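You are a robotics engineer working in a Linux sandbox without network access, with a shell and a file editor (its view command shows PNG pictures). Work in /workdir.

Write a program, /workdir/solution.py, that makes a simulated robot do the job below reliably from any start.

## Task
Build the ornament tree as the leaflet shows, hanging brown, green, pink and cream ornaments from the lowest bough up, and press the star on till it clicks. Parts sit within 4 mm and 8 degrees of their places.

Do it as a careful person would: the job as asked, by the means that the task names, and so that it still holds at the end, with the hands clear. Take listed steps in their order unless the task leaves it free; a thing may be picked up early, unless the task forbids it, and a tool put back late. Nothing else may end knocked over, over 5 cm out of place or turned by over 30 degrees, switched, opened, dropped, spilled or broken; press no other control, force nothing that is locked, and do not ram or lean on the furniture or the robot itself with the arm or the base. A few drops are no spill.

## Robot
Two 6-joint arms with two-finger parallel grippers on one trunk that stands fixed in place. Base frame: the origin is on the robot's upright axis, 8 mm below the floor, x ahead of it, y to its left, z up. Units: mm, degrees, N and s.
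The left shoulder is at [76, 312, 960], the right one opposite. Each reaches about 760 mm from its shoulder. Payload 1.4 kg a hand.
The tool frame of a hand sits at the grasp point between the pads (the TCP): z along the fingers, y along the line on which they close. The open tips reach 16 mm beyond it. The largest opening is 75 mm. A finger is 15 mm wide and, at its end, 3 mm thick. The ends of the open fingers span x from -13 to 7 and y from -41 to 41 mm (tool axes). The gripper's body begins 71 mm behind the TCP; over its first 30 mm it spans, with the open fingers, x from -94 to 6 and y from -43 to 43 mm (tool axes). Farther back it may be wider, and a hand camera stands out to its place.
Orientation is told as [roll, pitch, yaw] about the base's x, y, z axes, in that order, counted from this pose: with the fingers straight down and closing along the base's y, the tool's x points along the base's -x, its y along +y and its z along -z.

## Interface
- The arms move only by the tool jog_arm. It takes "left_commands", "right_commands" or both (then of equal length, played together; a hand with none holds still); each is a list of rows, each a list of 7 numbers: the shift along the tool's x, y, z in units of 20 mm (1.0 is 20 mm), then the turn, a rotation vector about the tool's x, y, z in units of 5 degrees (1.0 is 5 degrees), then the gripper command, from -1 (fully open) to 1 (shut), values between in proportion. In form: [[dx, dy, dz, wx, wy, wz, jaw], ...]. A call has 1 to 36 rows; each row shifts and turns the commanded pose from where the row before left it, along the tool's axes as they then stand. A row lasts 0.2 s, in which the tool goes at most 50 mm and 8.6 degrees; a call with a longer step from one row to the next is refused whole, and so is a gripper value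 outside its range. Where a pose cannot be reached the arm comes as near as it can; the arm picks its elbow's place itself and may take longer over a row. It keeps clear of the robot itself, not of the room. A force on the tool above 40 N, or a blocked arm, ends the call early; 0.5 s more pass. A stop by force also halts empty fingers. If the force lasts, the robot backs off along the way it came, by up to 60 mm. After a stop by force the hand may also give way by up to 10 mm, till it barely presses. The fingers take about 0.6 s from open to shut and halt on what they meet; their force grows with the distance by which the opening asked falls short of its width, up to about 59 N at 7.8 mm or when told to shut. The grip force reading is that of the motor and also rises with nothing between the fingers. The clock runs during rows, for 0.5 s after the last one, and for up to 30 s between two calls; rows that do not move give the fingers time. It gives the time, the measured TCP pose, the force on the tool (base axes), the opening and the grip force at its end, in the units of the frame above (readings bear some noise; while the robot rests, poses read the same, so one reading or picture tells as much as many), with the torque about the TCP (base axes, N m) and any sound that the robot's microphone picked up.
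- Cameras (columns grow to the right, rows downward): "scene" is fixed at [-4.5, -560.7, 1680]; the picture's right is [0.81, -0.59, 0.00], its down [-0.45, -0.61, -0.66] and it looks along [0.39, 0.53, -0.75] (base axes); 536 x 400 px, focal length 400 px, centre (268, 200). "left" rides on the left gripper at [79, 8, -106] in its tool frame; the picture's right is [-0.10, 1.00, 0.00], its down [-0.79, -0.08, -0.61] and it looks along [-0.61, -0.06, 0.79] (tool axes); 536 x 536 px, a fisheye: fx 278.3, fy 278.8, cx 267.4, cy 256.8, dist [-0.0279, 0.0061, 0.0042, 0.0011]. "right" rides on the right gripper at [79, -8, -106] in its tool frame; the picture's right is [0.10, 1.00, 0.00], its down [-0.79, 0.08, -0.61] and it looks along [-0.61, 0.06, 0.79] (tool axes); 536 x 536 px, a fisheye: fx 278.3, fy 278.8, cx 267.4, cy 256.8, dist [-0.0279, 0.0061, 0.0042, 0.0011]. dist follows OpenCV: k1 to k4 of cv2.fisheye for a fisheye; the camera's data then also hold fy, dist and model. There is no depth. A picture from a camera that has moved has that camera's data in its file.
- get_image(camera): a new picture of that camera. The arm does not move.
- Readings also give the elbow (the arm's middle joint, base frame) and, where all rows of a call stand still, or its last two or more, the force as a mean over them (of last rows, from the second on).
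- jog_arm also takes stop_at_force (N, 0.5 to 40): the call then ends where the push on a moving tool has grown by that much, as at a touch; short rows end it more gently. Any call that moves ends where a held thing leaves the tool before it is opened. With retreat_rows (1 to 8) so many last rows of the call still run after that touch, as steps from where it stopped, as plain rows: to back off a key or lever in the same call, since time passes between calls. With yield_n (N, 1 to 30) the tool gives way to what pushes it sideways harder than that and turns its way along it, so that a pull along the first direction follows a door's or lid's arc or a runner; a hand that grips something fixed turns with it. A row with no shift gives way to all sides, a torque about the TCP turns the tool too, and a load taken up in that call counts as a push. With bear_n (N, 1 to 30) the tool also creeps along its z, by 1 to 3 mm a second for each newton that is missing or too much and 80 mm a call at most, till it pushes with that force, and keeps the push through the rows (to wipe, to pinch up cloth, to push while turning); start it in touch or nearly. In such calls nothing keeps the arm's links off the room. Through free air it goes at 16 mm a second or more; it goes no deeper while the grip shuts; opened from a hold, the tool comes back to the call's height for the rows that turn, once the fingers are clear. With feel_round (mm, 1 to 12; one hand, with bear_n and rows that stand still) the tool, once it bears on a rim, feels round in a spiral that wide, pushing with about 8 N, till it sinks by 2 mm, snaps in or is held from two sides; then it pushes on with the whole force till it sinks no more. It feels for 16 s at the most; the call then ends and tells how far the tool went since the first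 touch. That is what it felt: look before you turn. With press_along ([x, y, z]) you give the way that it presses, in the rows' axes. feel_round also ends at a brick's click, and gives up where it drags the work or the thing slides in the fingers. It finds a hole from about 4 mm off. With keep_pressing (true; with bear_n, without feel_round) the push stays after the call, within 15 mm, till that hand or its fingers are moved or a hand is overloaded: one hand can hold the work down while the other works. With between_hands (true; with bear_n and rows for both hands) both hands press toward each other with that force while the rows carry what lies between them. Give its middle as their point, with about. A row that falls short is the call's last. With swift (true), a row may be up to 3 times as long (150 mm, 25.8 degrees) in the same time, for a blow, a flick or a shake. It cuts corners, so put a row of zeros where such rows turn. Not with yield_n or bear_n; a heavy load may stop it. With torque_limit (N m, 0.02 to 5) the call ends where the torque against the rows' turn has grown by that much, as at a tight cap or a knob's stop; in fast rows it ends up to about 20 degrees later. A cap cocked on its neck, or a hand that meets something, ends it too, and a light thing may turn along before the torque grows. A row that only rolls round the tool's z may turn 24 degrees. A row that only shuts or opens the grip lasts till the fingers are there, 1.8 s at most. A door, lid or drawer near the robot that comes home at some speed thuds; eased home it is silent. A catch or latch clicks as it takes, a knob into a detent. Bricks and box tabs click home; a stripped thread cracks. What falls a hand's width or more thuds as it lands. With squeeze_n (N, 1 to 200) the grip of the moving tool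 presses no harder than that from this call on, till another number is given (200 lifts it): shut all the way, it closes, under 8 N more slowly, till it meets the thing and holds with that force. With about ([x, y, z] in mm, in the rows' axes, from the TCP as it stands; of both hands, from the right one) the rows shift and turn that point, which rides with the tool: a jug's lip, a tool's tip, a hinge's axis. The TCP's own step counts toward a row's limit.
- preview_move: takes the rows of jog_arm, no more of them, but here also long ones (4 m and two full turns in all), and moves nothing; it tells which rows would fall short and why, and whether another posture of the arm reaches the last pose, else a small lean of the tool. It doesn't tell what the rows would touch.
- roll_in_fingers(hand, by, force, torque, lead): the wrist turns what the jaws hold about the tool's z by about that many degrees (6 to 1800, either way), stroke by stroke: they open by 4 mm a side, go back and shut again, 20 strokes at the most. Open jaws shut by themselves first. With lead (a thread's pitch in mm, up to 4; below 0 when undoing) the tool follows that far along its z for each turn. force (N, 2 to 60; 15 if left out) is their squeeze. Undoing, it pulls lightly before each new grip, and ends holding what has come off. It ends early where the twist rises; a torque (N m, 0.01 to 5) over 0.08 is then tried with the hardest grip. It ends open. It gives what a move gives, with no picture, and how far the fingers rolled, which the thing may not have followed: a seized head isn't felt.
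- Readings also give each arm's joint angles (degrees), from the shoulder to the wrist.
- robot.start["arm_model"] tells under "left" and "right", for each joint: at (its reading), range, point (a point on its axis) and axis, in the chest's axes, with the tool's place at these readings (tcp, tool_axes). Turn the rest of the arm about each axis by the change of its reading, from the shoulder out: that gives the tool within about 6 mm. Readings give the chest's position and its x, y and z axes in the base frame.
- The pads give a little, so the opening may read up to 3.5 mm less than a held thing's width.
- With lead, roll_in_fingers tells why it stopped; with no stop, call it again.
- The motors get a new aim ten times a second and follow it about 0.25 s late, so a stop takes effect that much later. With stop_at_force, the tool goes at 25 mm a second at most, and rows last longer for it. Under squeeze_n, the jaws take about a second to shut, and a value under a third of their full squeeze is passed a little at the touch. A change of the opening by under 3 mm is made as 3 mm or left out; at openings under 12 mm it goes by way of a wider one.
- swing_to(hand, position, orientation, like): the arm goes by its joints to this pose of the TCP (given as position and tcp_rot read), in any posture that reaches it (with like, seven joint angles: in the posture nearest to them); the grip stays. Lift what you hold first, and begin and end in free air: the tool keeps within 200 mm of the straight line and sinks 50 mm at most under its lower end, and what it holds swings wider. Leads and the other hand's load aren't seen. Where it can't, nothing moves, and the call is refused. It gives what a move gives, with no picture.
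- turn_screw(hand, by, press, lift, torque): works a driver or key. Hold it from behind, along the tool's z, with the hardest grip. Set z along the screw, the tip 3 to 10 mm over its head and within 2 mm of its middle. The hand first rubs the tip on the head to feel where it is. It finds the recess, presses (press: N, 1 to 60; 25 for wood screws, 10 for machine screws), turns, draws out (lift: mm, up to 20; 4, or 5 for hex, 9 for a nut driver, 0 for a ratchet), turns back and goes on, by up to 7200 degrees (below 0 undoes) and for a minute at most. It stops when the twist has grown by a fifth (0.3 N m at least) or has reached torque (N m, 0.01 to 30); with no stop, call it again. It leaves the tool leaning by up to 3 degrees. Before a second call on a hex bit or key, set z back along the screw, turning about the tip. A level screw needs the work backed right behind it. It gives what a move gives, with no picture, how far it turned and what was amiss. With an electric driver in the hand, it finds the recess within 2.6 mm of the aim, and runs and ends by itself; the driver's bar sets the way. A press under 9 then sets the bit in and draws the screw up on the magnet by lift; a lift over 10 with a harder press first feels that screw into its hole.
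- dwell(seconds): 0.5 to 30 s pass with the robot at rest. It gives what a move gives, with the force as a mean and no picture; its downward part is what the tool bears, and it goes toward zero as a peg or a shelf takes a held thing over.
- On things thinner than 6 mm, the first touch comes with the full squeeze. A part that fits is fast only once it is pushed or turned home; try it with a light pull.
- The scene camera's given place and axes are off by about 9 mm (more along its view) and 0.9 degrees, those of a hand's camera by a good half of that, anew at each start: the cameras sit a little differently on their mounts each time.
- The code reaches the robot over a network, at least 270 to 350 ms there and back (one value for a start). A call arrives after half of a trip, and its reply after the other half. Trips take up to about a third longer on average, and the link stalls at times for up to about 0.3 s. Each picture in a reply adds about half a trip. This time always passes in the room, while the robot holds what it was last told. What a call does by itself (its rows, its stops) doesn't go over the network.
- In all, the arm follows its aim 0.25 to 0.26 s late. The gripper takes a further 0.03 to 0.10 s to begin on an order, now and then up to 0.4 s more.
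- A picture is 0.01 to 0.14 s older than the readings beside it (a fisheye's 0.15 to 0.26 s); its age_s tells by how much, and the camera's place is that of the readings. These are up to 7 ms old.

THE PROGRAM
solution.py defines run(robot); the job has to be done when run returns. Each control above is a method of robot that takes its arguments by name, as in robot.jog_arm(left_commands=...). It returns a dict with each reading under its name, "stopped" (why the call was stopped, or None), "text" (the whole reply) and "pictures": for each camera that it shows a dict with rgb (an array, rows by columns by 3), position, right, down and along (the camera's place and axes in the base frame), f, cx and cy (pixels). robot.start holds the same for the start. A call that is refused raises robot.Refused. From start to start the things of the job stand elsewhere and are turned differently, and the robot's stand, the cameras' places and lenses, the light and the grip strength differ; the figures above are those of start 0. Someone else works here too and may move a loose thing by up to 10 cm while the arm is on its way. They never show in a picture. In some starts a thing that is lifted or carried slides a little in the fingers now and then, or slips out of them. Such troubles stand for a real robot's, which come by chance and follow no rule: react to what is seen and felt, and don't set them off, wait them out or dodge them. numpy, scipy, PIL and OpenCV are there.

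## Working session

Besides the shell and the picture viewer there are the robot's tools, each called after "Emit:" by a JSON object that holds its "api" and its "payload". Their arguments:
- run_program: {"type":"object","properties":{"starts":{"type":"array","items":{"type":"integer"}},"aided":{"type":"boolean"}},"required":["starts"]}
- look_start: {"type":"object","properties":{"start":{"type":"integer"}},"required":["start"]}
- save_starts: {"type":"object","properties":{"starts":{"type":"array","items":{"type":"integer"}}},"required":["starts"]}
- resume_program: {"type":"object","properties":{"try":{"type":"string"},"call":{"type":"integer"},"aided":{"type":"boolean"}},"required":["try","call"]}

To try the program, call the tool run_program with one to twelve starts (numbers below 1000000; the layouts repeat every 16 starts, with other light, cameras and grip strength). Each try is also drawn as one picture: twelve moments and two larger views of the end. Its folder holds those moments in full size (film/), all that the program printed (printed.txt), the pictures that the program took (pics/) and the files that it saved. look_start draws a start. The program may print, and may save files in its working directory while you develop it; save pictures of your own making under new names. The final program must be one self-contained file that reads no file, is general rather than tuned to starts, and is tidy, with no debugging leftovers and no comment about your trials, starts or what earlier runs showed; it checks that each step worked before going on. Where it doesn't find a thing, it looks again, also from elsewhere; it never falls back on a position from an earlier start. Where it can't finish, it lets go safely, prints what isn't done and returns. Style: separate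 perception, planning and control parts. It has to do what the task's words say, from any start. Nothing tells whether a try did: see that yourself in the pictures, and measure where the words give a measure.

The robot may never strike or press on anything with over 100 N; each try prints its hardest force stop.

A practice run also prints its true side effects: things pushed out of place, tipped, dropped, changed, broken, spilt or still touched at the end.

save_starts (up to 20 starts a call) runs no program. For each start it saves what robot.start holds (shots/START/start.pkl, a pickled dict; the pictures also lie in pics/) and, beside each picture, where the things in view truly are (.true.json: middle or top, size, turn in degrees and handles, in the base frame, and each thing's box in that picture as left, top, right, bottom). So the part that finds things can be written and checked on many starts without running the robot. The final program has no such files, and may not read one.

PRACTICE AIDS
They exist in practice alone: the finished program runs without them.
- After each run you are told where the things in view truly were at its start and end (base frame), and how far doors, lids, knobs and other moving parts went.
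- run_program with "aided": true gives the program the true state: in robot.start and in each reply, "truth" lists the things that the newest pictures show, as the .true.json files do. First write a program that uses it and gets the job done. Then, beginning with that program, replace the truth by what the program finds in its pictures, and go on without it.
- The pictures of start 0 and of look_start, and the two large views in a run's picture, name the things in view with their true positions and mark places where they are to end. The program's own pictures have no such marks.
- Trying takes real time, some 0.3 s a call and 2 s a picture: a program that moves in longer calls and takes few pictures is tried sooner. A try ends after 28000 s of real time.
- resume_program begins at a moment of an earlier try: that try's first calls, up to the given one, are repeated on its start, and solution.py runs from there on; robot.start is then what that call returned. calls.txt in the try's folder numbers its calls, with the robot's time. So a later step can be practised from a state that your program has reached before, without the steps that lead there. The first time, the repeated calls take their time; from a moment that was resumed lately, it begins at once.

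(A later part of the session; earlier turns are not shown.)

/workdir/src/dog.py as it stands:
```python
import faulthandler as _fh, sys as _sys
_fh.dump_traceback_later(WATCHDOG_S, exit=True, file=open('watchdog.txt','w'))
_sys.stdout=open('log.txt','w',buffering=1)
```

View /workdir/v/d.png

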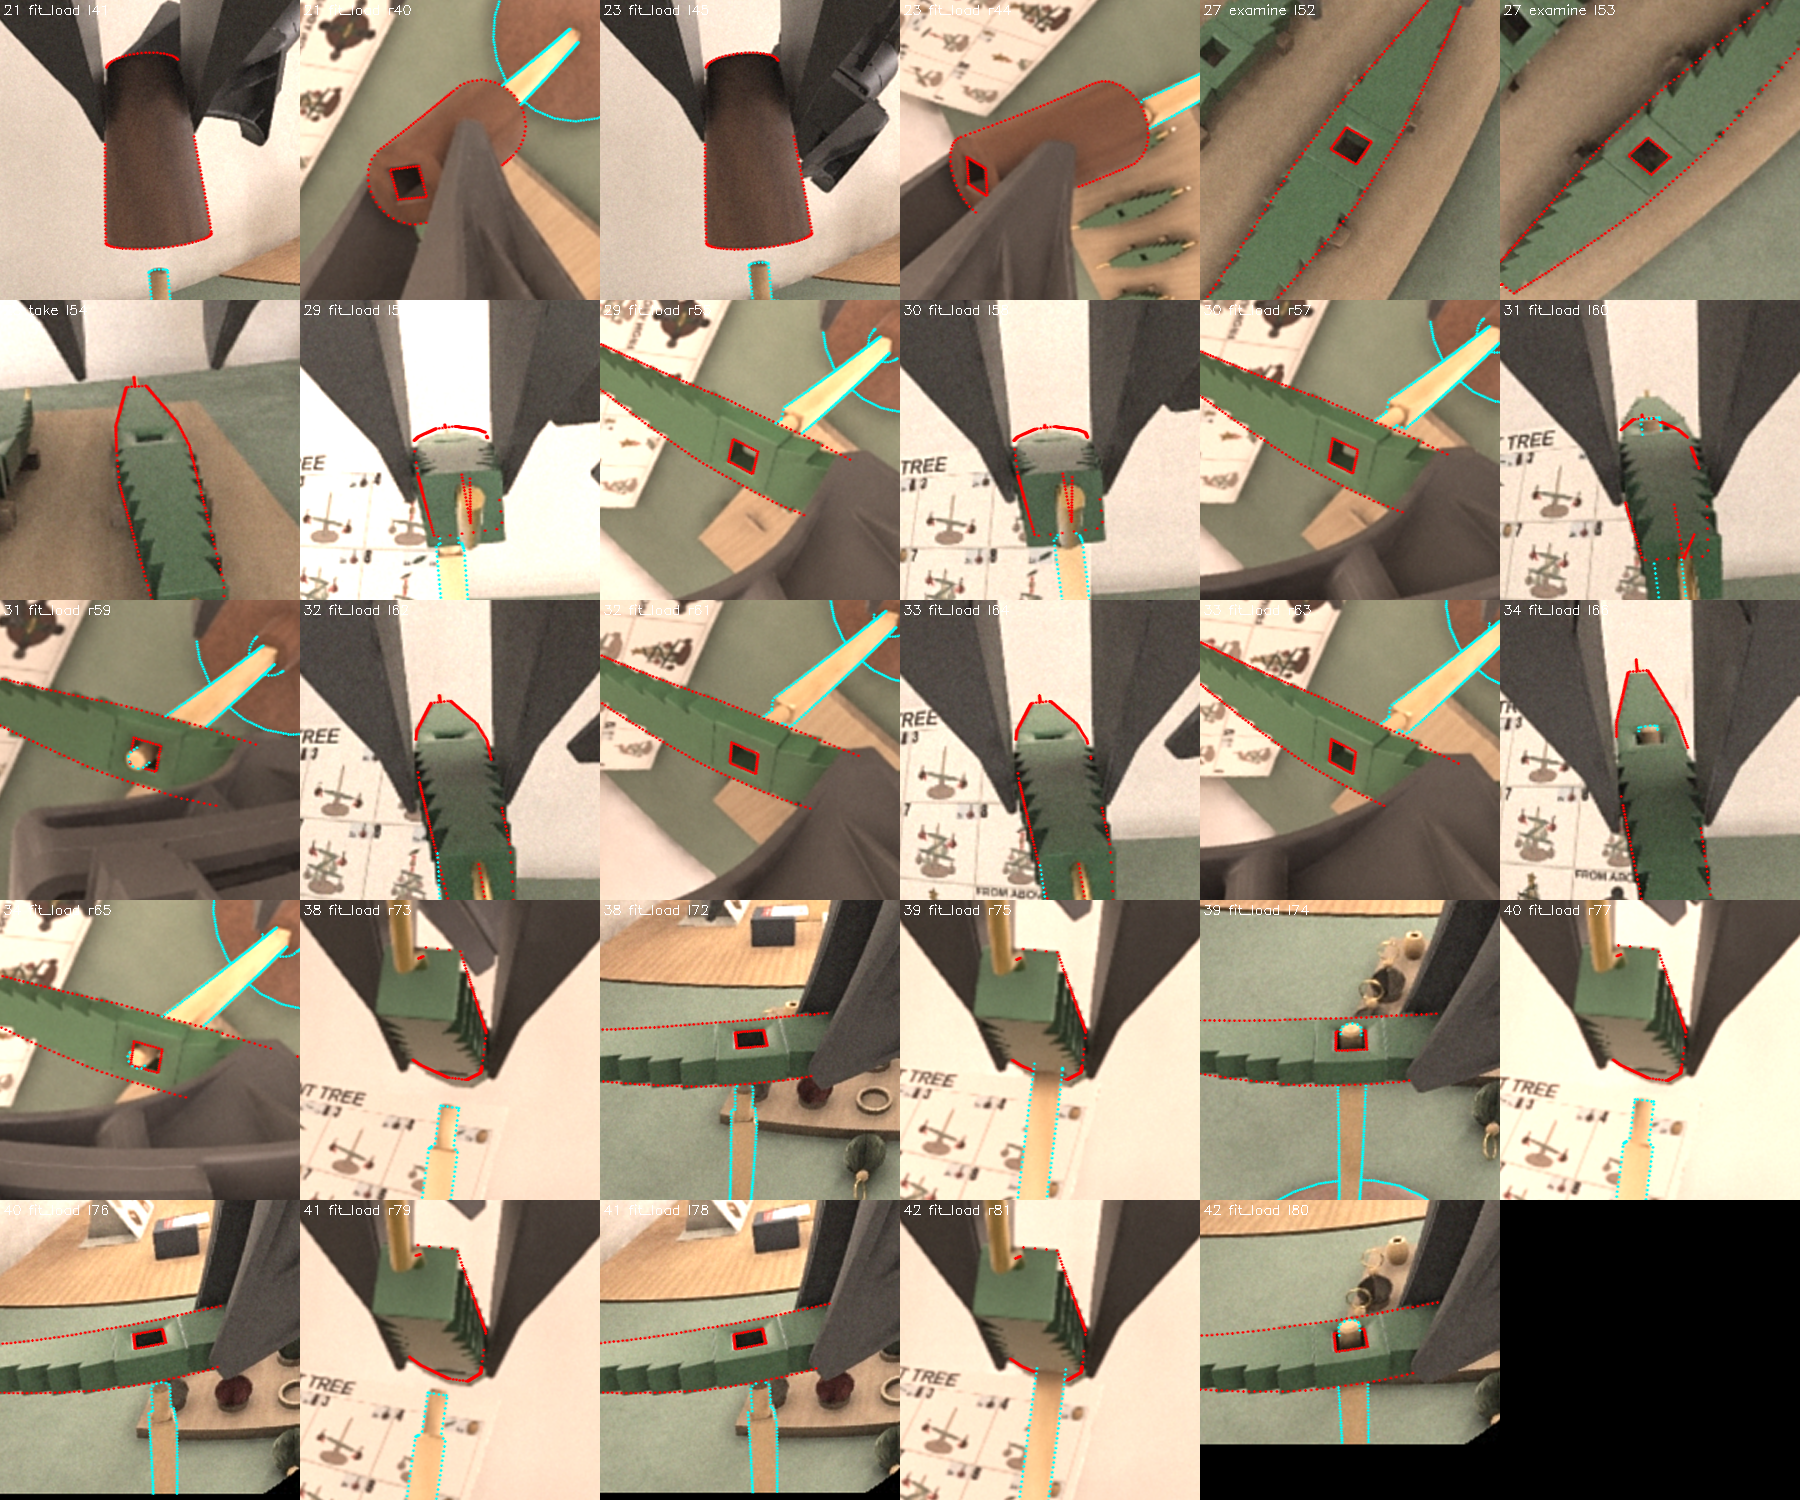

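```bash
cd /workdir && wc -l src/*.py && cat mk.sh && cat src/a_core.py src/b_cam.py
```

```text
   255 src/a_core.py
   143 src/b_cam.py
    57 src/base.py
   164 src/c_cal.py
   180 src/d_fit.py
     3 src/dog.py
    16 src/e1.py
    26 src/e2.py
    28 src/e3.py
    14 src/e4.py
    15 src/e5.py
    49 src/e6.py
    15 src/e7.py
   143 src/e_kit.py
   171 src/f_find.py
   110 src/g_world.py
   188 src/h_plan.py
   239 src/i_grasp.py
   102 src/m_ctl.py
    44 src/n_crew.py
   179 src/p_job.py
    53 src/x.py
    21 src/x12.py
  2215 total
#!/bin/bash
# usage: mk.sh SECONDS file... ; builds a practice solution.py with a hard real-time watchdog
T=$1; shift
( sed "s/WATCHDOG_S/$T/" src/dog.py; cat "$@" ) > solution.py && python3 -m py_compile solution.py && date
"""Builds the ornament tree: trunk, crossed boughs, beads, ornaments and star.

The file has five parts: geometry and arm model, perception, planning, control
and the job itself.  Lengths are in mm, angles in degrees, poses 4x4 matrices.
"""
import copy
import itertools
from dataclasses import dataclass, field
from functools import cache, cached_property

import cv2
import numpy as np
from scipy import linalg, ndimage, sparse
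from scipy.sparse.csgraph import connected_components
from scipy.spatial import ConvexHull
from scipy.spatial.distance import cdist
from scipy.spatial.transform import Rotation

# =============================================================================
# Geometry and arm model
# =============================================================================

HANDS = ("left", "right")
EX, EY, EZ = np.eye(3)


class Setback(Exception):
    """A step did not work out; it may be tried again."""


def norm(v):
    return np.linalg.norm(v, axis=-1)


def unit(v):
    v = np.asarray(v, float)
    return v / (norm(v)[..., None] + 1e-12)


def dot(a, b):
    return (a * b).sum(-1)


def angle(a, b):
    return np.degrees(np.arccos(np.clip(dot(unit(a), unit(b)), -1, 1)))


def wrap(degrees, period=360.0):
    return (degrees + period / 2) % period - period / 2


def bearing(v):
    return np.degrees(np.arctan2(v[..., 1], v[..., 0]))


def skew(v):
    return np.cross(np.eye(3), np.asarray(v, float)[..., None, :])


def rotation(vector):
    """Matrices of rotation vectors."""
    vector = np.radians(vector)
    size = norm(vector)[..., None, None] + 1e-12
    k = skew(vector) / size
    return np.eye(3) + np.sin(size) * k + (1 - np.cos(size)) * (k @ k)


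def rotation_vector(matrix):
    flat = Rotation.from_matrix(matrix[..., :3, :3].reshape(-1, 3, 3))
    return flat.as_rotvec(degrees=True).reshape(matrix.shape[:-2] + (3,))


def frame(place=(0, 0, 0), axes=np.eye(3)):
    place, axes = np.asarray(place, float), np.asarray(axes, float)
    pose = np.zeros(np.broadcast_shapes(place.shape[:-1], axes.shape[:-2]) + (4, 4))
    pose[..., :3, :3], pose[..., :3, 3], pose[..., 3, 3] = axes, place, 1
    return pose


def turn(axis, degrees):
    return frame(axes=rotation(np.asarray(degrees, float)[..., None] * axis))


def inverse(pose):
    back = np.swapaxes(pose[..., :3, :3], -1, -2)
    return frame(-(back @ pose[..., :3, 3:])[..., 0], back)


def apply(pose, points):
    """Points (n, 3) carried by poses (..., 4, 4), as (..., n, 3); or one point by one pose."""
    points = np.asarray(points, float)
    shift = pose[..., None, :3, 3] if points.ndim > 1 else pose[..., :3, 3]
    return points @ np.swapaxes(pose[..., :3, :3], -1, -2) + shift


def nudged(pose, twist):
    """The pose shifted by twist[:3] and turned about its own origin by twist[3:]."""
    twist = np.asarray(twist, float)
    return frame(pose[..., :3, 3] + twist[..., :3], rotation(twist[..., 3:]) @ pose[..., :3, :3])


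def twist_between(start, end):
    return np.concatenate([end[..., :3, 3] - start[..., :3, 3], rotation_vector(end @ inverse(start))], -1)


def raised(pose, height):
    return frame(np.asarray(height, float)[..., None] * EZ) @ pose


def upright(pose):
    """The pose with its z made vertical, by the shorter way."""
    return frame(pose[:3, 3], axes_along(EZ * np.sign(pose[2, 2]), pose[:3, 0]))


def straight(start, end, step=20.0, turn_step=5.0):
    """Poses along the straight way from start (left out) to end."""
    twist = twist_between(start, end)
    count = int(np.ceil(max(norm(twist[:3]) / step, norm(twist[3:]) / turn_step, 1)))
    return nudged(start, np.arange(1, count + 1)[:, None] / count * twist)


def axes_along(z, x_hint=EX):
    """Axes with the given z and an x as near to the hint as may be."""
    z = unit(z)
    y = unit(np.cross(z, x_hint) + 1e-6 * np.cross(z, [0.3, 0.8, 0.5]))
    return np.stack([np.cross(y, z), y, z + 0 * y], -1)


class ArmModel:
    """Kinematics of one arm with the errors that calibration finds.

    "Readings" are the motors' angles; "joints" are the links' true angles.
    """

    LOW = np.array([-148.0, -88, 2, -88, 2, -118])
    HIGH = np.array([173.0, 118, 175, 88, 178, 118])
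    TOOL = frame([166.3, 0, -44], [[0, 0, 1], [0, 1, 0], [-1, 0, 0]])
    # Name: (usual value, spread) of each group of errors.
    ERRORS = {
        "offset": ([0] * 6, [1.5, 1, 1, 2, 1.5, 2.5]),
        "sag": ([0.04, 0.04, 0.25, 0.25], [0.02, 0.02, 0.08, 0.08]),
        "play": ([0.11, 0.11], [0.04, 0.04]),
        "base": ([0] * 3, [7, 7, 7]),
        "lean": ([0] * 2, [0.1, 0.1]),
        "length": ([0] * 3, [0.7, 0.7, 0.4]),
        "mount": ([0] * 6, [4, 4, 4, 0.6, 0.6, 0.6]),
        "lens": ([0] * 3, [1.2, 1.2, 1.2]),
    }
    USUAL = np.concatenate([usual for usual, _ in ERRORS.values()])
    SPREAD = np.concatenate([spread for _, spread in ERRORS.values()])

    def __init__(self, hand, errors=USUAL):
        self.side = 1 if hand == "left" else -1
        self.set_errors(errors)

    def set_errors(self, errors):
        self.errors = np.array(errors, float)
        ends = np.cumsum([len(usual) for usual, _ in self.ERRORS.values()])
        self.error = dict(zip(self.ERRORS, np.split(self.errors, ends[:-1])))
        self.base = frame([60, 300 * self.side, 960] + self.error["base"], rotation([*self.error["lean"], 0]))
        self.upper, self.fore, self.wrist = [264, 245, 74.1] + self.error["length"]

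    def links(self, joints):
        """Poses of shoulder, upper arm, forearm, the two wrist links and the tool."""
        q = np.moveaxis(np.asarray(joints, float), -1, 0)
        shoulder = self.base @ turn(EZ, -self.side * q[0])
        upper = shoulder @ frame([20, 0, 0]) @ turn(EY, q[1])
        fore = upper @ frame([0, 0, self.upper]) @ turn(EY, q[2] - 90)
        wrist = fore @ frame([self.fore, 0, 60]) @ turn(EY, q[3])
        swivel = wrist @ frame([self.wrist, 0, 0]) @ turn(EZ, self.side * (q[4] - 90))
        return shoulder, upper, fore, wrist, swivel, swivel @ turn(EX, -self.side * q[5]) @ self.TOOL

    def tool(self, joints):
        return self.links(joints)[-1]

    def solve(self, tool):
        """Joints for tool poses; NaN where they are too far."""
        swivel = inverse(self.base) @ tool @ inverse(self.TOOL)
        heading = bearing(swivel[..., :3, 3])
        m = turn(EZ, -heading) @ swivel
        pitch = np.arctan2(-m[..., 2, 0], m[..., 0, 0])
        yaw = np.arcsin(np.clip(m[..., 1, 0], -1, 1))
        roll = np.arctan2(-m[..., 1, 2], m[..., 1, 1])
        out = m[..., 0, 3] - 20 - self.wrist * np.cos(pitch)
        up = m[..., 2, 3] + self.wrist * np.sin(pitch)
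        a, b = self.upper, np.hypot(self.fore, 60)
        cosine = (out ** 2 + up ** 2 - a * a - b * b) / (2 * a * b)
        bend = np.arccos(np.where(abs(cosine) <= 1, cosine, np.nan))
        lift = np.arctan2(out, up) - np.arctan2(b * np.sin(bend), a + b * np.cos(bend))
        lift, elbow, pitch, yaw, roll = np.degrees([lift, bend + np.arctan2(60, self.fore), pitch, yaw, roll])
        return np.stack([-self.side * heading, lift, elbow, pitch - lift - elbow + 90,
                         90 + self.side * yaw, -self.side * roll], -1)

    def slack(self, joints):
        """Degrees left to the nearest joint limit or to a nearly straight elbow."""
        readings = joints - self.error["offset"]
        left = np.minimum(readings - self.LOW, self.HIGH - readings).min(-1)
        return np.nan_to_num(np.minimum(left, (joints[..., 2] - 22) / 3), nan=-99)

    def deflection(self, joints):
        """Joints less readings: offsets, and sag and play under the links' weights."""
        links = self.links(joints)
        weights = [(14.4, [0, 0, 132]), (9.8, [122, 0, 30]), (4.6, [37, 0, 0]), (3.9, [20, 0, 0]), (7.4, [-44, 0, -95])]
        torque = np.zeros(np.shape(joints))
        for k, axis in enumerate([EY, EY, EY, self.side * EZ], 1):
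            lever = sum(weight * (apply(link, centre) - links[k][..., :3, 3])
                        for link, (weight, centre) in zip(links[k:], weights[k - 1:]))
            torque[..., k] = dot(np.cross(lever, -EZ), links[k][..., :3, :3] @ axis) / 1000
        return (self.error["offset"] + torque * [0, *self.error["sag"], 0]
                + np.tanh(torque / 0.05) * [0, 0, 0, *self.error["play"], 0])

    def joints(self, readings):
        return readings + self.deflection(readings)

    def readings(self, joints):
        return joints - self.deflection(joints - self.deflection(joints))


@dataclass
class Block:
    """An obstacle: a box, or a cylinder about z, grown by a radius."""

    pose: np.ndarray
    half: tuple = (0, 0, 0)
    radius: float = 0.0
    cylinder: bool = False

    def distance(self, points):
        local = abs((points - self.pose[:3, 3]) @ self.pose[:3, :3])
        if self.cylinder:
            beyond = np.stack([norm(local[..., :2]) - self.half[0], local[..., 2] - self.half[2]], -1)
        else:
            beyond = local - self.half
        return norm(np.maximum(beyond, 0)) + np.minimum(beyond.max(-1), 0) - self.radius

    def carried(self, pose):
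        return Block(pose @ self.pose, self.half, self.radius, self.cylinder)


class Cluster:
    """An obstacle made of spheres (x, y, z, radius)."""

    def __init__(self, spheres):
        self.centres, self.radii = spheres[:, :3], spheres[:, 3]
        self.half, self.radius = np.ptp(self.centres, axis=0) / 2, self.radii.max()
        self.pose = frame(self.centres.min(0) + self.half)

    def distance(self, points):
        return (cdist(points, self.centres) - self.radii).min(-1)


def box(low, high):
    return Block(frame(np.add(low, high) / 2), np.subtract(high, low) / 2)


# =============================================================================
# Perception: pictures and calibration
# =============================================================================

# Tool frame, y counted from the inner face: the edge that the camera sees of a fingertip, and a finger's corners.
FINGERTIP = np.array([[-43.3, 1.76, -28.5], [-15, -0.1, 2.5], [-4, 0.15, 15.3],
                      [5, 0.2, 14.6], [8.3, 1.5, 12.5], [8.4, 6.5, -15.4]])
FINGER_CORNERS = np.vstack([FINGERTIP, [[9, 23, -55], [11, 23, -70], [12, 2, -70], [-70, 3, -65], [-70, 23, -70]]])
# Spread and usual values of the logarithms of brightness, red over green, and green over blue.
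MATERIALS = {
    "table": ((0.24, 0.02, 0.025), (0.0, -0.085, 0.115)),
    "board": ((0.22, 0.02, 0.022), (0.05, 0.11, 0.17)),
    "wood": ((0.3, 0.03, 0.033), (0.25, 0.14, 0.265), (-0.2, 0.18, 0.3), (0.7, 0.08, 0.22)),
    "walnut": ((0.27, 0.03, 0.027), (-0.25, 0.2, 0.135), (-0.15, 0.27, 0.19), (-0.7, 0.22, 0.15), (-0.4, 0.16, 0.1)),
    "fir": ((0.35, 0.04, 0.04), (-0.5, -0.21, 0.2)),
    "gold": ((0.25, 0.035, 0.06), (0.3, 0.15, 0.5), (-0.15, 0.15, 0.45), (0.55, 0.07, 0.38), (0.75, 0.0, 0.27)),
    "brown": ((0.27, 0.04, 0.035), (-1.08, 0.115, 0.08)),
    "green": ((0.28, 0.03, 0.035), (-0.8, -0.07, 0.135)),
    "pink": ((0.38, 0.06, 0.035), (-0.7, 0.4, 0.02)),
    "cream": ((0.35, 0.022, 0.025), (-0.45, 0.06, 0.105)),
    "hole": ((0.4, 0.15, 0.15), (-1.4, 0.05, 0.15)),
}
# How far serrated and pleated outlines stray from their smooth models.
ROUGHNESS = {"fir": 0.8, "brown": 0.5, "green": 0.5, "pink": 0.5, "cream": 0.5}
YELLOW = np.float32([0.4, 0.6, -1])


def hand_pieces(hand, opening):
    """Corners of the convex pieces of a gripper that block a camera's view."""
    side, half = (1 if hand == "left" else -1), opening / 2
    spans = [((-5, 10), (side * (half + 21), side * (half - 36)), (-67, -76)),
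             ((-90, 4), (-45, 45), (-74, -93)), ((-70, -16), (-29, 29), (-90, -190))]
    fingers = [(FINGER_CORNERS + half * EY) * [1, sign, 1] for sign in (1, -1)]
    return fingers + [np.array(list(itertools.product(*span))) for span in spans]


def tones(rgb):
    red, green, blue = np.moveaxis(np.log(rgb + 1e-3), -1, 0)
    return np.stack([(red + green + blue) / 3, red - green, green - blue], -1)


def along_line(corners, spacing):
    """Evenly spread points on a polyline, and its direction at each."""
    steps = np.diff(corners, axis=0)
    ends = np.cumsum(norm(steps))
    count = max(2, round(ends[-1] / spacing))
    run = (np.arange(count) + 0.5) * ends[-1] / count
    leg = np.searchsorted(ends, run)
    return corners[leg + 1] - (ends[leg] - run)[:, None] * unit(steps[leg]), unit(steps[leg])


def sample(image, pixels):
    """Interpolated values of an image at pixels (..., 2); zero outside it."""
    flat = np.asarray(pixels, np.float32).reshape(-1, 2)
    padded = np.pad(flat, ((0, 1024 - len(flat) % 1024), (0, 0))).reshape(-1, 1024, 2)
    values = cv2.remap(image, padded, None, cv2.INTER_LINEAR).reshape((-1,) + image.shape[2:])
    return values[:len(flat)].reshape(np.shape(pixels)[:-1] + image.shape[2:])


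def stated_camera(data):
    u, _, v = np.linalg.svd(np.column_stack([data["right"], data["down"], data["along"]]))
    return frame(data["position"], u @ v)


class Picture:
    """A hand camera's picture, placed by the calibrated model of its arm."""

    def __init__(self, hand, data, mount, opening, model):
        self.hand, self.mount, self.opening = hand, mount, opening
        self.rgb = np.ascontiguousarray(data["rgb"], np.uint8)
        self.stated_lens = np.array([data["f"], data["fy"], data["cx"], data["cy"]])
        self.distortion = np.r_[np.asarray(data["dist"])[::-1], 1]
        self.readings = ArmModel(hand).solve(stated_camera(data) @ inverse(mount))
        self.place(model)

    def place(self, model):
        self.tool = model.tool(model.joints(self.readings))
        self.pose = self.tool @ nudged(self.mount, model.error["mount"])
        self.lens = self.stated_lens + model.error["lens"][[0, 0, 1, 2]]
        vars(self).pop("free", None)

    def move_to(self, pose):
        self.tool, self.pose = pose @ inverse(self.pose) @ self.tool, pose

    def twin(self):
        """A copy that shares the image data and may be moved by itself."""
        twin = copy.copy(self)
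        twin.free, twin.colours, twin.likeness = self.free, self.colours, self.likeness
        return twin

    @property
    def eye(self):
        return self.pose[:3, 3]

    def project(self, points):
        local = (points - self.eye) @ self.pose[:3, :3]
        off_axis = norm(local[..., :2]) + 1e-9
        theta = np.arctan2(off_axis, local[..., 2])
        scale = theta * np.polyval(self.distortion, theta ** 2) / off_axis
        return local[..., :2] * scale[..., None] * self.lens[:2] + self.lens[2:]

    def rays(self, pixels):
        flat = (np.asarray(pixels, float) - self.lens[2:]) / self.lens[:2]
        theta = radius = norm(flat)[..., None] + 1e-9
        for _ in range(6):
            theta = radius / np.polyval(self.distortion, theta ** 2)
        return np.concatenate([flat / radius * np.sin(theta), np.cos(theta)], -1) @ self.pose[:3, :3].T

    @cached_property
    def free(self):
        """Mask of the pixels that show the room rather than the hand or the lens's rim."""
        mask = np.zeros(self.rgb.shape[:2], np.uint8)
        cv2.circle(mask, np.int32(self.lens[2:]), 288, 1, -1)
        for corners in hand_pieces(self.hand, self.opening):
            edges = [np.linspace(a, b, 5) for a, b in itertools.combinations(corners, 2)]
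            pixels = self.project(apply(self.tool, np.concatenate(edges)))
            cv2.fillConvexPoly(mask, cv2.convexHull(np.int32(np.round(pixels))), 0)
        return mask

    @cached_property
    def colours(self):
        """The picture with the grey wrist made neutral and the table's green at one brightness."""
        wrist = self.rgb[400:520, 220:300].mean((0, 1)) + 8
        neutral = np.float32((self.rgb + 8.0) * wrist.mean() / wrist)
        tone = tones(cv2.blur(neutral, (7, 7)))
        table = (self.free > 0) & (norm(tone[..., 1:] - [-0.09, 0.12]) < 0.025)
        level = np.exp(np.percentile(tone[table, 0], 60)) if table.sum() > 1500 else 1.5 * wrist.mean()
        return cv2.GaussianBlur(np.float32(neutral / level), (0, 0), 0.7)

    @cached_property
    def likeness(self):
        """For each material, how well each pixel's colour fits it, from 0 to 255."""
        tone = tones(self.colours)
        misfits = {name: np.min([(tone - np.float32(mean)) ** 2 @ np.float32(spread) ** -2 for mean in means], 0)
                   for name, (spread, *means) in MATERIALS.items()}
        least = np.min([misfit for name, misfit in misfits.items() if name != "hole"], 0)
        maps = {name: np.uint8(255 * np.exp(-np.maximum(misfit - least, 0) / 4 - (misfit / 14) ** 2))
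                for name, misfit in misfits.items()}
        ridge = cv2.morphologyEx(self.colours @ YELLOW, cv2.MORPH_TOPHAT, np.ones((7, 7), np.uint8))
        maps["wire"] = np.uint8(255 * cv2.GaussianBlur(cv2.dilate(np.clip(ridge / 0.12 - 0.5, 0, 1), None), (0, 0), 1))
        return maps
```

```bash
cd /workdir && cat src/d_fit.py src/e_kit.py
```

```text
# =============================================================================
# Perception: fitting shapes to pictures
# =============================================================================

class Solid:
    """A convex piece of a shape."""

    def __init__(self, material, corners):
        hull = ConvexHull(corners)
        self.material, self.corners = material, hull.points[hull.vertices]
        self.planes = np.unique(hull.equations.round(4), axis=0)
        self.centre = (self.corners.min(0) + self.corners.max(0)) / 2
        self.radius = norm(self.corners - self.centre).max()

    def entry(self, eye, rays):
        """How far each ray goes before it enters; infinite if it passes by."""
        distance = np.full(len(rays), np.inf)
        near = np.flatnonzero(norm(np.cross(self.centre - eye, rays)) < self.radius)
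        slope = rays[near] @ self.planes[:, :3].T + 1e-12
        crossing = -(self.planes[:, :3] @ eye + self.planes[:, 3]) / slope
        enter, leave = np.where(slope < 0, crossing, 0).max(1), np.where(slope > 0, crossing, np.inf).min(1)
        distance[near] = np.where(enter < leave, enter, np.inf)
        return distance


def silhouette(corners, eye, spacing):
    """Points on the outline of a convex piece, and the outward direction at each."""
    local = (corners - eye) @ axes_along(unit(corners - eye).mean(0))
    order = cv2.convexHull(np.float32(1000 * local[:, :2] / local[:, 2:]), returnPoints=False).ravel()
    points, tangents = along_line(corners[np.r_[order, order[0]]], spacing)
    return points, unit(np.cross(tangents, points - eye))


@dataclass(eq=False)
class Shape:
    """How a thing looks: convex solids, gold wires and the rims of dark holes."""

    solids: list
    wires: list = ()
    holes: list = ()

    def marks(self, eye, spacing):
        """(material, points, outward directions) of the lines that an eye could see."""
        marks = [(solid.material, *silhouette(solid.corners, eye, spacing)) for solid in self.solids if solid.material]
        for wire in self.wires:
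            points, tangents = along_line(wire, spacing / 2)
            marks.append(("wire", points, unit(np.cross(tangents, points - eye))))
        for rim in self.holes:
            if angle(eye - rim.mean(0), rim.mean(0)) < 64:
                marks.append(("hole", *silhouette(rim, eye, spacing / 2)))
        return marks


@dataclass
class Guess:
    """A shape's supposed pose and its spread (shift, turn) along some axes; fitting tells what share of its lines were seen."""

    shape: Shape
    pose: np.ndarray
    spread: tuple = (0.01,) * 6
    axes: np.ndarray = field(default_factory=lambda: np.eye(3))
    support: float = 0.0
    seen: dict = field(default_factory=dict)

    @property
    def merit(self):
        return np.mean([self.support, *self.seen.values()])


def hand_screen(picture):
    """The hand that took a picture, as a thing that hides others."""
    return Guess(Shape([Solid("", corners) for corners in hand_pieces(picture.hand, picture.opening)]), picture.tool)


def visible_marks(guess, guesses, picture):
    """A guess's marks that nothing hides and that stand out from what lies behind them."""
    eye = apply(inverse(guess.pose), picture.eye)
    for material, points, outward in guess.shape.marks(eye, np.clip(norm(eye) / 90, 1.3, 3.5)):
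        beside = apply(guess.pose, points + 0.5 * outward)
        rays, depth = unit(beside - picture.eye), norm(beside - picture.eye)
        clear = sample(picture.free, picture.project(beside)) > 0
        for other in guesses if clear.any() else ():
            local = apply(inverse(other.pose), picture.eye), rays @ other.pose[:3, :3]
            for solid in other.shape.solids:
                leeway = 60 if solid.material == material else -5 if material == "hole" else 1
                clear &= solid.entry(*local) > depth + leeway
        if clear.any():
            yield material, points[clear], outward[clear]


def find_lines(picture, material, pixels, across, scale, reach):
    """Offset (in pixels) and strength of the best edge or wire within reach on each search line."""
    span = int(2 * reach) + 14
    offsets = np.arange(-span, span + 1) / 2
    lines = pixels[:, None] + across[:, None] * offsets[:, None]
    aside = across[:, None, ::-1] * [0.7, -0.7]
    colours = (sample(picture.colours, lines + aside) + sample(picture.colours, lines - aside)) / 2

    def at(values, offset):
        return np.roll(values, -round(2 * offset), 1)

    if material == "wire":
        half = np.clip(scale + 1.5, 2, 5)
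        yellow = ndimage.gaussian_filter1d(colours @ YELLOW, max(scale, 0.8), 1)
        response = yellow - (at(yellow, half) + at(yellow, -half)) / 2
        rise = np.maximum(yellow - np.maximum(at(yellow, half), at(yellow, -half)), 0)
        strength = rise ** 2 / (rise ** 2 + 0.07 ** 2)
    else:
        step = at(colours, 1) - at(colours, -1)
        response = norm(step - 0.55 * step.mean(-1, keepdims=True))
        contrast = response / (colours.mean(-1) + 0.5)
        like = sample(picture.likeness[material], lines) / 255
        inside, outside = (at(like, -1.5) + at(like, -2.5)) / 2, (at(like, 2) + at(like, 3)) / 2
        plausible = step.sum(-1) > 0 if material == "hole" else 1 - 0.75 * outside
        strength = contrast ** 2 / (contrast ** 2 + 0.05 ** 2) * np.sqrt(inside) * plausible
    free = sample(picture.free, lines) > 0
    before, after = at(response, -0.5), at(response, 0.5)
    strength *= (response > before) & (response >= after) & at(free, 2.5) & at(free, -2.5) & (abs(offsets) <= reach)
    best = np.arange(len(pixels)), (strength * np.exp(-(offsets / reach) ** 2)).argmax(1)
    shift = (after - before)[best] / (4 * (2 * response - before - after)[best] + 1e-9)
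    return offsets[best[1]] + np.clip(shift, -0.25, 0.25), strength[best]


def fit(guesses, pictures, reach, wobble=(0.7, 0.1)):
    """Moves the guesses till their lines lie on those of the pictures; gives each picture's corrected pose."""
    first, starts = 6 * len(guesses), [guess.pose for guess in guesses]
    swell = first + 6 * len(pictures)
    # The state holds a twist for each guess and each picture, and by how much blur swells each outline.
    stiffness = np.diag(np.concatenate([guess.spread for guess in guesses] + [np.repeat(wobble, 3)] * len(pictures)
                                       + [[0.1] * len(guesses) * len(pictures)]) ** -2.0)
    axes = linalg.block_diag(*(guess.axes for guess in guesses for _ in range(2)))
    stiffness[:first, :first] = axes @ stiffness[:first, :first] @ axes.T
    state, views = np.zeros(len(stiffness)), [picture.twin() for picture in pictures]
    reaches = np.repeat(np.geomspace(reach, 1.0, 2 + int(np.log2(reach))), 3)
    for round_, reach in enumerate(reaches):
        if round_ % 3 == 0:
            marks = [(g, v, *mark) for g, guess in enumerate(guesses) for v, view in enumerate(views)
                     for mark in visible_marks(guess, guesses, view)]
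        normal, slope = stiffness.copy(), -stiffness @ state
        tally = [{} for _ in guesses]
        for g, v, material, points, outward in marks:
            pose, view = guesses[g].pose, views[v]
            places = apply(pose, points)
            pixels, by_place, by_camera = pixel_slopes(view, places)
            along = (by_place @ np.cross(outward @ pose[:3, :3].T, places - view.eye)[..., None])[..., 0]
            across = unit(along[:, ::-1] * [-1, 1])
            scale = view.lens[0] / np.median(norm(places - view.eye))
            within = np.clip(reach * scale, 2.0, 25)
            miss, strength = find_lines(view, material, pixels, across, scale, within)
            rows = np.zeros((len(miss), len(state)))
            by_shift = (across[:, None] @ by_place)[:, 0]
            rows[:, 6 * g:6 * g + 6] = np.hstack([by_shift, np.cross(np.radians(places - pose[:3, 3]), by_shift)])
            rows[:, first + 6 * v:first + 6 * v + 6] = (across[:, None] @ by_camera)[:, 0, :6]
            rows[:, swell + g * len(views) + v] = {"wire": 0, "hole": 0}.get(material, 1)
            noise = np.hypot(0.7, ROUGHNESS.get(material, 0) * scale)
            weight = strength / (1 + (miss / max(within / 3, noise)) ** 2) / noise ** 2
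            normal += rows.T @ (rows * weight[:, None])
            slope += rows.T @ (weight * miss)
            hits = (strength > 0.25) * np.exp(-0.3 * (miss / noise) ** 2)
            tally[g][material] = tally[g].get(material, 0) + np.array([hits.sum(), len(hits)])
        state += np.linalg.solve(normal, slope)
        for g, guess in enumerate(guesses):
            guess.pose = nudged(starts[g], state[6 * g:6 * g + 6])
        for v, view in enumerate(views):
            view.move_to(nudged(pictures[v].pose, state[first + 6 * v:first + 6 * v + 6]))
        state[swell:] = 0
    for g, guess in enumerate(guesses):
        hits, count = sum(tally[g].values(), np.array([0, 5]))
        guess.support = hits / count
        guess.seen = {material: hits / (count + 3) for material, (hits, count) in tally[g].items()}
    return views


def best_fit(rivals, pictures, reach, wobble=(0.7, 0.1), screens=()):
    """The one of several guesses at the same thing that fits best."""
    for guess in rivals:
        fit([guess, *screens], pictures, reach, wobble)
    return max(rivals, key=lambda guess: guess.merit)


# =============================================================================
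# Perception: the kit
# =============================================================================

POST, PIN, DISC, BOARD, RAIL = 225.0, 16.0, 16.0, 18.0, 8.0
RING_HEIGHT, RING_RADIUS = 42.0, 12.0
# A hook's root, dip and tip, from the end of the bough.
HOOK = np.array([[0, 0, 4.4], [13.4, 0, -1], [27, 0, 7]])
STAR_TUBE = 44.0
SEAT, SEAT_ROWS, SEAT_COLUMNS = 8.0, (-111, -37, 37, 111), (90, 10)
LEAFLET = (430.0, 330.0)


def circle(radius, count=24):
    return radius * rotation(np.linspace(0, 360, count + 1)[:, None] * EZ)[:, :, 0]


def lathe(*profile):
    return np.concatenate([circle(1.005 * radius) + height * EZ for radius, height in profile])


def globe(radius, height=0.0):
    return lathe(*((radius * np.cos(a), height + radius * np.sin(a)) for a in np.radians(np.linspace(-89, 89, 9))))


def mirrored(*corners):
    return np.array([np.multiply(c, signs) for c in corners for signs in itertools.product((1.0, -1.0), repeat=3)])


def square_holes(height):
    rims = mirrored((5.2, 5.2, height - 1.2))
    return [rims[::2], rims[1::2]]


def drum(radius, low, high, rounding=0.0):
    return Block(frame([0, 0, (low + high) / 2]), np.subtract([radius, radius, (high - low) / 2], rounding), rounding, True)


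def spread_out(points, count):
    chosen, away = [], norm(points)
    for _ in range(count):
        chosen.append(points[away.argmax()])
        away = np.minimum(away, norm(points - chosen[-1])) if len(chosen) > 1 else norm(points - chosen[0])
    return np.array(chosen)


def leaning(tilts, spins):
    return turn(EY, tilts)[:, None] @ turn(EZ, spins)


@dataclass(eq=False)
class Kind:
    """A kind of part, in a frame that stands upright on the finished tree."""

    name: str
    family: str
    shape: Shape
    blocks: list
    spheres: np.ndarray
    alike: np.ndarray
    rests: np.ndarray
    height: float = 0.0

    @property
    def material(self):
        return self.shape.solids[0].material

    @property
    def lookalikes(self):
        """Turns that leave the outline much the same."""
        if self.family == "bough":
            return turn(EX, [0, 90, 180, 270])
        return turn(EZ, {"ornament": [0, 45, 90, -45], "star": [0]}.get(self.family, [0, 30, -30]))

    @cached_property
    def corners(self):
        return np.concatenate([solid.corners for solid in self.shape.solids] + list(self.shape.wires))

    @cached_property
    def probes(self):
        """Points within the part, by the material that they should show, and points just outside it."""
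        random, inside = np.random.default_rng(0), {}
        points = random.uniform(self.corners.min(0) - 8, self.corners.max(0) + 8, (8000, 3))
        depths = [(points @ solid.planes[:, :3].T + solid.planes[:, 3]).max(1) for solid in self.shape.solids]
        for material in dict.fromkeys(solid.material for solid in self.shape.solids):
            depth = np.min([d for d, solid in zip(depths, self.shape.solids) if solid.material == material], 0)
            inside[material] = spread_out(points[(depth < -1.5) & (depth > -6)], 60 if material == self.material else 10)
        if self.shape.wires:
            inside["wire"] = np.concatenate([along_line(wire, 4)[0] for wire in self.shape.wires])
        return inside, spread_out(points[abs(np.min(depths, 0) - 4) < 1.5], 90)

    def lowest(self, pose):
        return apply(pose, self.corners)[..., 2].min(-1)


def bough(name, length):
    hooks = [(HOOK + length * EX) * [sign, 1, 1] for sign in (1, -1)]
    shape = Shape([Solid("fir", mirrored((16, 12, 5.8), (length, 5.5, 5.8)))], hooks, square_holes(6.3))
    blocks = [Block(frame(), (16 + share * (length - 16), 14 - 6.5 * share, 6)) for share in (0.25, 0.5, 0.75, 1)]
    spheres = [(x, 0, 0, 7) for x in np.linspace(-length - 21, length + 21, int(length / 5) + 5)]
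    return Kind(name, "bough", shape, blocks + [Block(frame(3 * EZ), (length + 28, 1, 5))], np.array(spheres),
                turn(EZ, [0, 180]), leaning((0, 90, 180), [90]), 12.0)


def ornament(name, material, body):
    ring = circle(RING_RADIUS, 32)[:, ::-1] + RING_HEIGHT * EZ
    blocks = [Block(frame(), radius=22), Block(frame(25 * EZ), radius=6),
              drum(13, -1.5, 1.5).carried(frame(RING_HEIGHT * EZ) @ turn(EY, 90))]
    spheres = np.array([(0, 0, 0, 22), (0, 0, 25, 6), *((*point, 2) for point in ring[:-1:4])])
    return Kind(name, "ornament", Shape([Solid(material, body), Solid("wood", globe(6, 25))], [ring]), blocks, spheres,
                turn(EZ, [0, 180]), leaning((0, 35, 70, 101, 124), range(0, 180, 15)))


def star():
    kite = np.array([(x, y, z) for y in (4.9, -4.9) for x, z in ((0, 30), (8.2, 11.3), (-8.2, 11.3), (0, -14))])
    solids = [Solid("gold", apply(turn(EY, 72 * k), kite)) for k in range(5)]
    solids.append(Solid("gold", lathe((4.8, -8), (9.9, -20), (9.9, -STAR_TUBE))))
    points = [turn(EY, 72 * k) @ frame(19 * EZ) for k in range(5)]
    blocks = [drum(10, -STAR_TUBE, -10), Block(frame(), (12, 5, 12)), *(Block(pose, (0, 0, 7), 5) for pose in points)]
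    spheres = [(0, 0, -35, 10.5), (0, 0, -22, 10), (0, 0, 0, 8), *((*apply(pose, 5 * EZ), 6) for pose in points)]
    return Kind("star", "star", Shape(solids, holes=[circle(3.7) - (STAR_TUBE - 1) * EZ]), blocks, np.array(spheres),
                turn(EZ, [0, 180]), leaning((55, 75, 95, 115), (55, 75, 90, 90, 105, 125)))


QUARTERS = turn(EZ, [0, 90, 180, 270])
STAND = Shape([Solid("wood", mirrored((5, 5, POST / 2)) - POST / 2 * EZ), Solid("wood", lathe((3.45, 0), (3.45, PIN))),
               Solid("walnut", lathe((77, -POST), (80, -POST - 3), (80, -POST - 12)))])
STAND_BLOCKS = [drum(7, -POST, PIN), drum(80, -POST - DISC, -POST)]
TRUNK = Kind("trunk", "trunk", Shape([Solid("walnut", lathe((19, -32.5), (13.9, 32.5)))], holes=square_holes(32.5)),
             [drum(19, -32.5, -10), drum(17.3, -10, 10), drum(15.8, 10, 32.5)],
             np.array([(0, 0, -15, 19), (0, 0, 0, 17), (0, 0, 18, 16.0)]), QUARTERS, leaning((0, 94.5, 180), range(0, 90, 10)), 65.0)
BARREL = lathe(*((r, sign * z) for sign in (1, -1) for r, z in ((15.4, 0), (14.9, 6), (13.4, 12), (10.2, 17.6))))
BEAD = Kind("bead", "bead", Shape([Solid("wood", BARREL)], holes=square_holes(17.5)), [drum(15.5, -17.5, 17.5, 6)],
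            np.array([(0, 0, 3, 15.5), (0, 0, -3, 15.5)]), np.concatenate([QUARTERS, QUARTERS @ turn(EX, 180)]),
            leaning((0, 90), range(0, 90, 10)), 35.0)
BOUGHS = [bough("longest bough", 97), bough("long bough", 79), bough("short bough", 59), bough("shortest bough", 41)]
DROP = lathe((1, -22), (14.3, -14), (21.4, -5), (20.8, 3), (12.7, 12), (1, 21))
ORNAMENTS = [ornament("brown ball", "brown", globe(21.7)), ornament("green ball", "green", globe(21.7)),
             ornament("pink drop", "pink", DROP), ornament("cream drop", "cream", DROP)]
STAR = star()
KIT = {STAR: 1, BEAD: 3, **dict.fromkeys(BOUGHS, 1), TRUNK: 1, **dict.fromkeys(ORNAMENTS[::-1], 2)}
```

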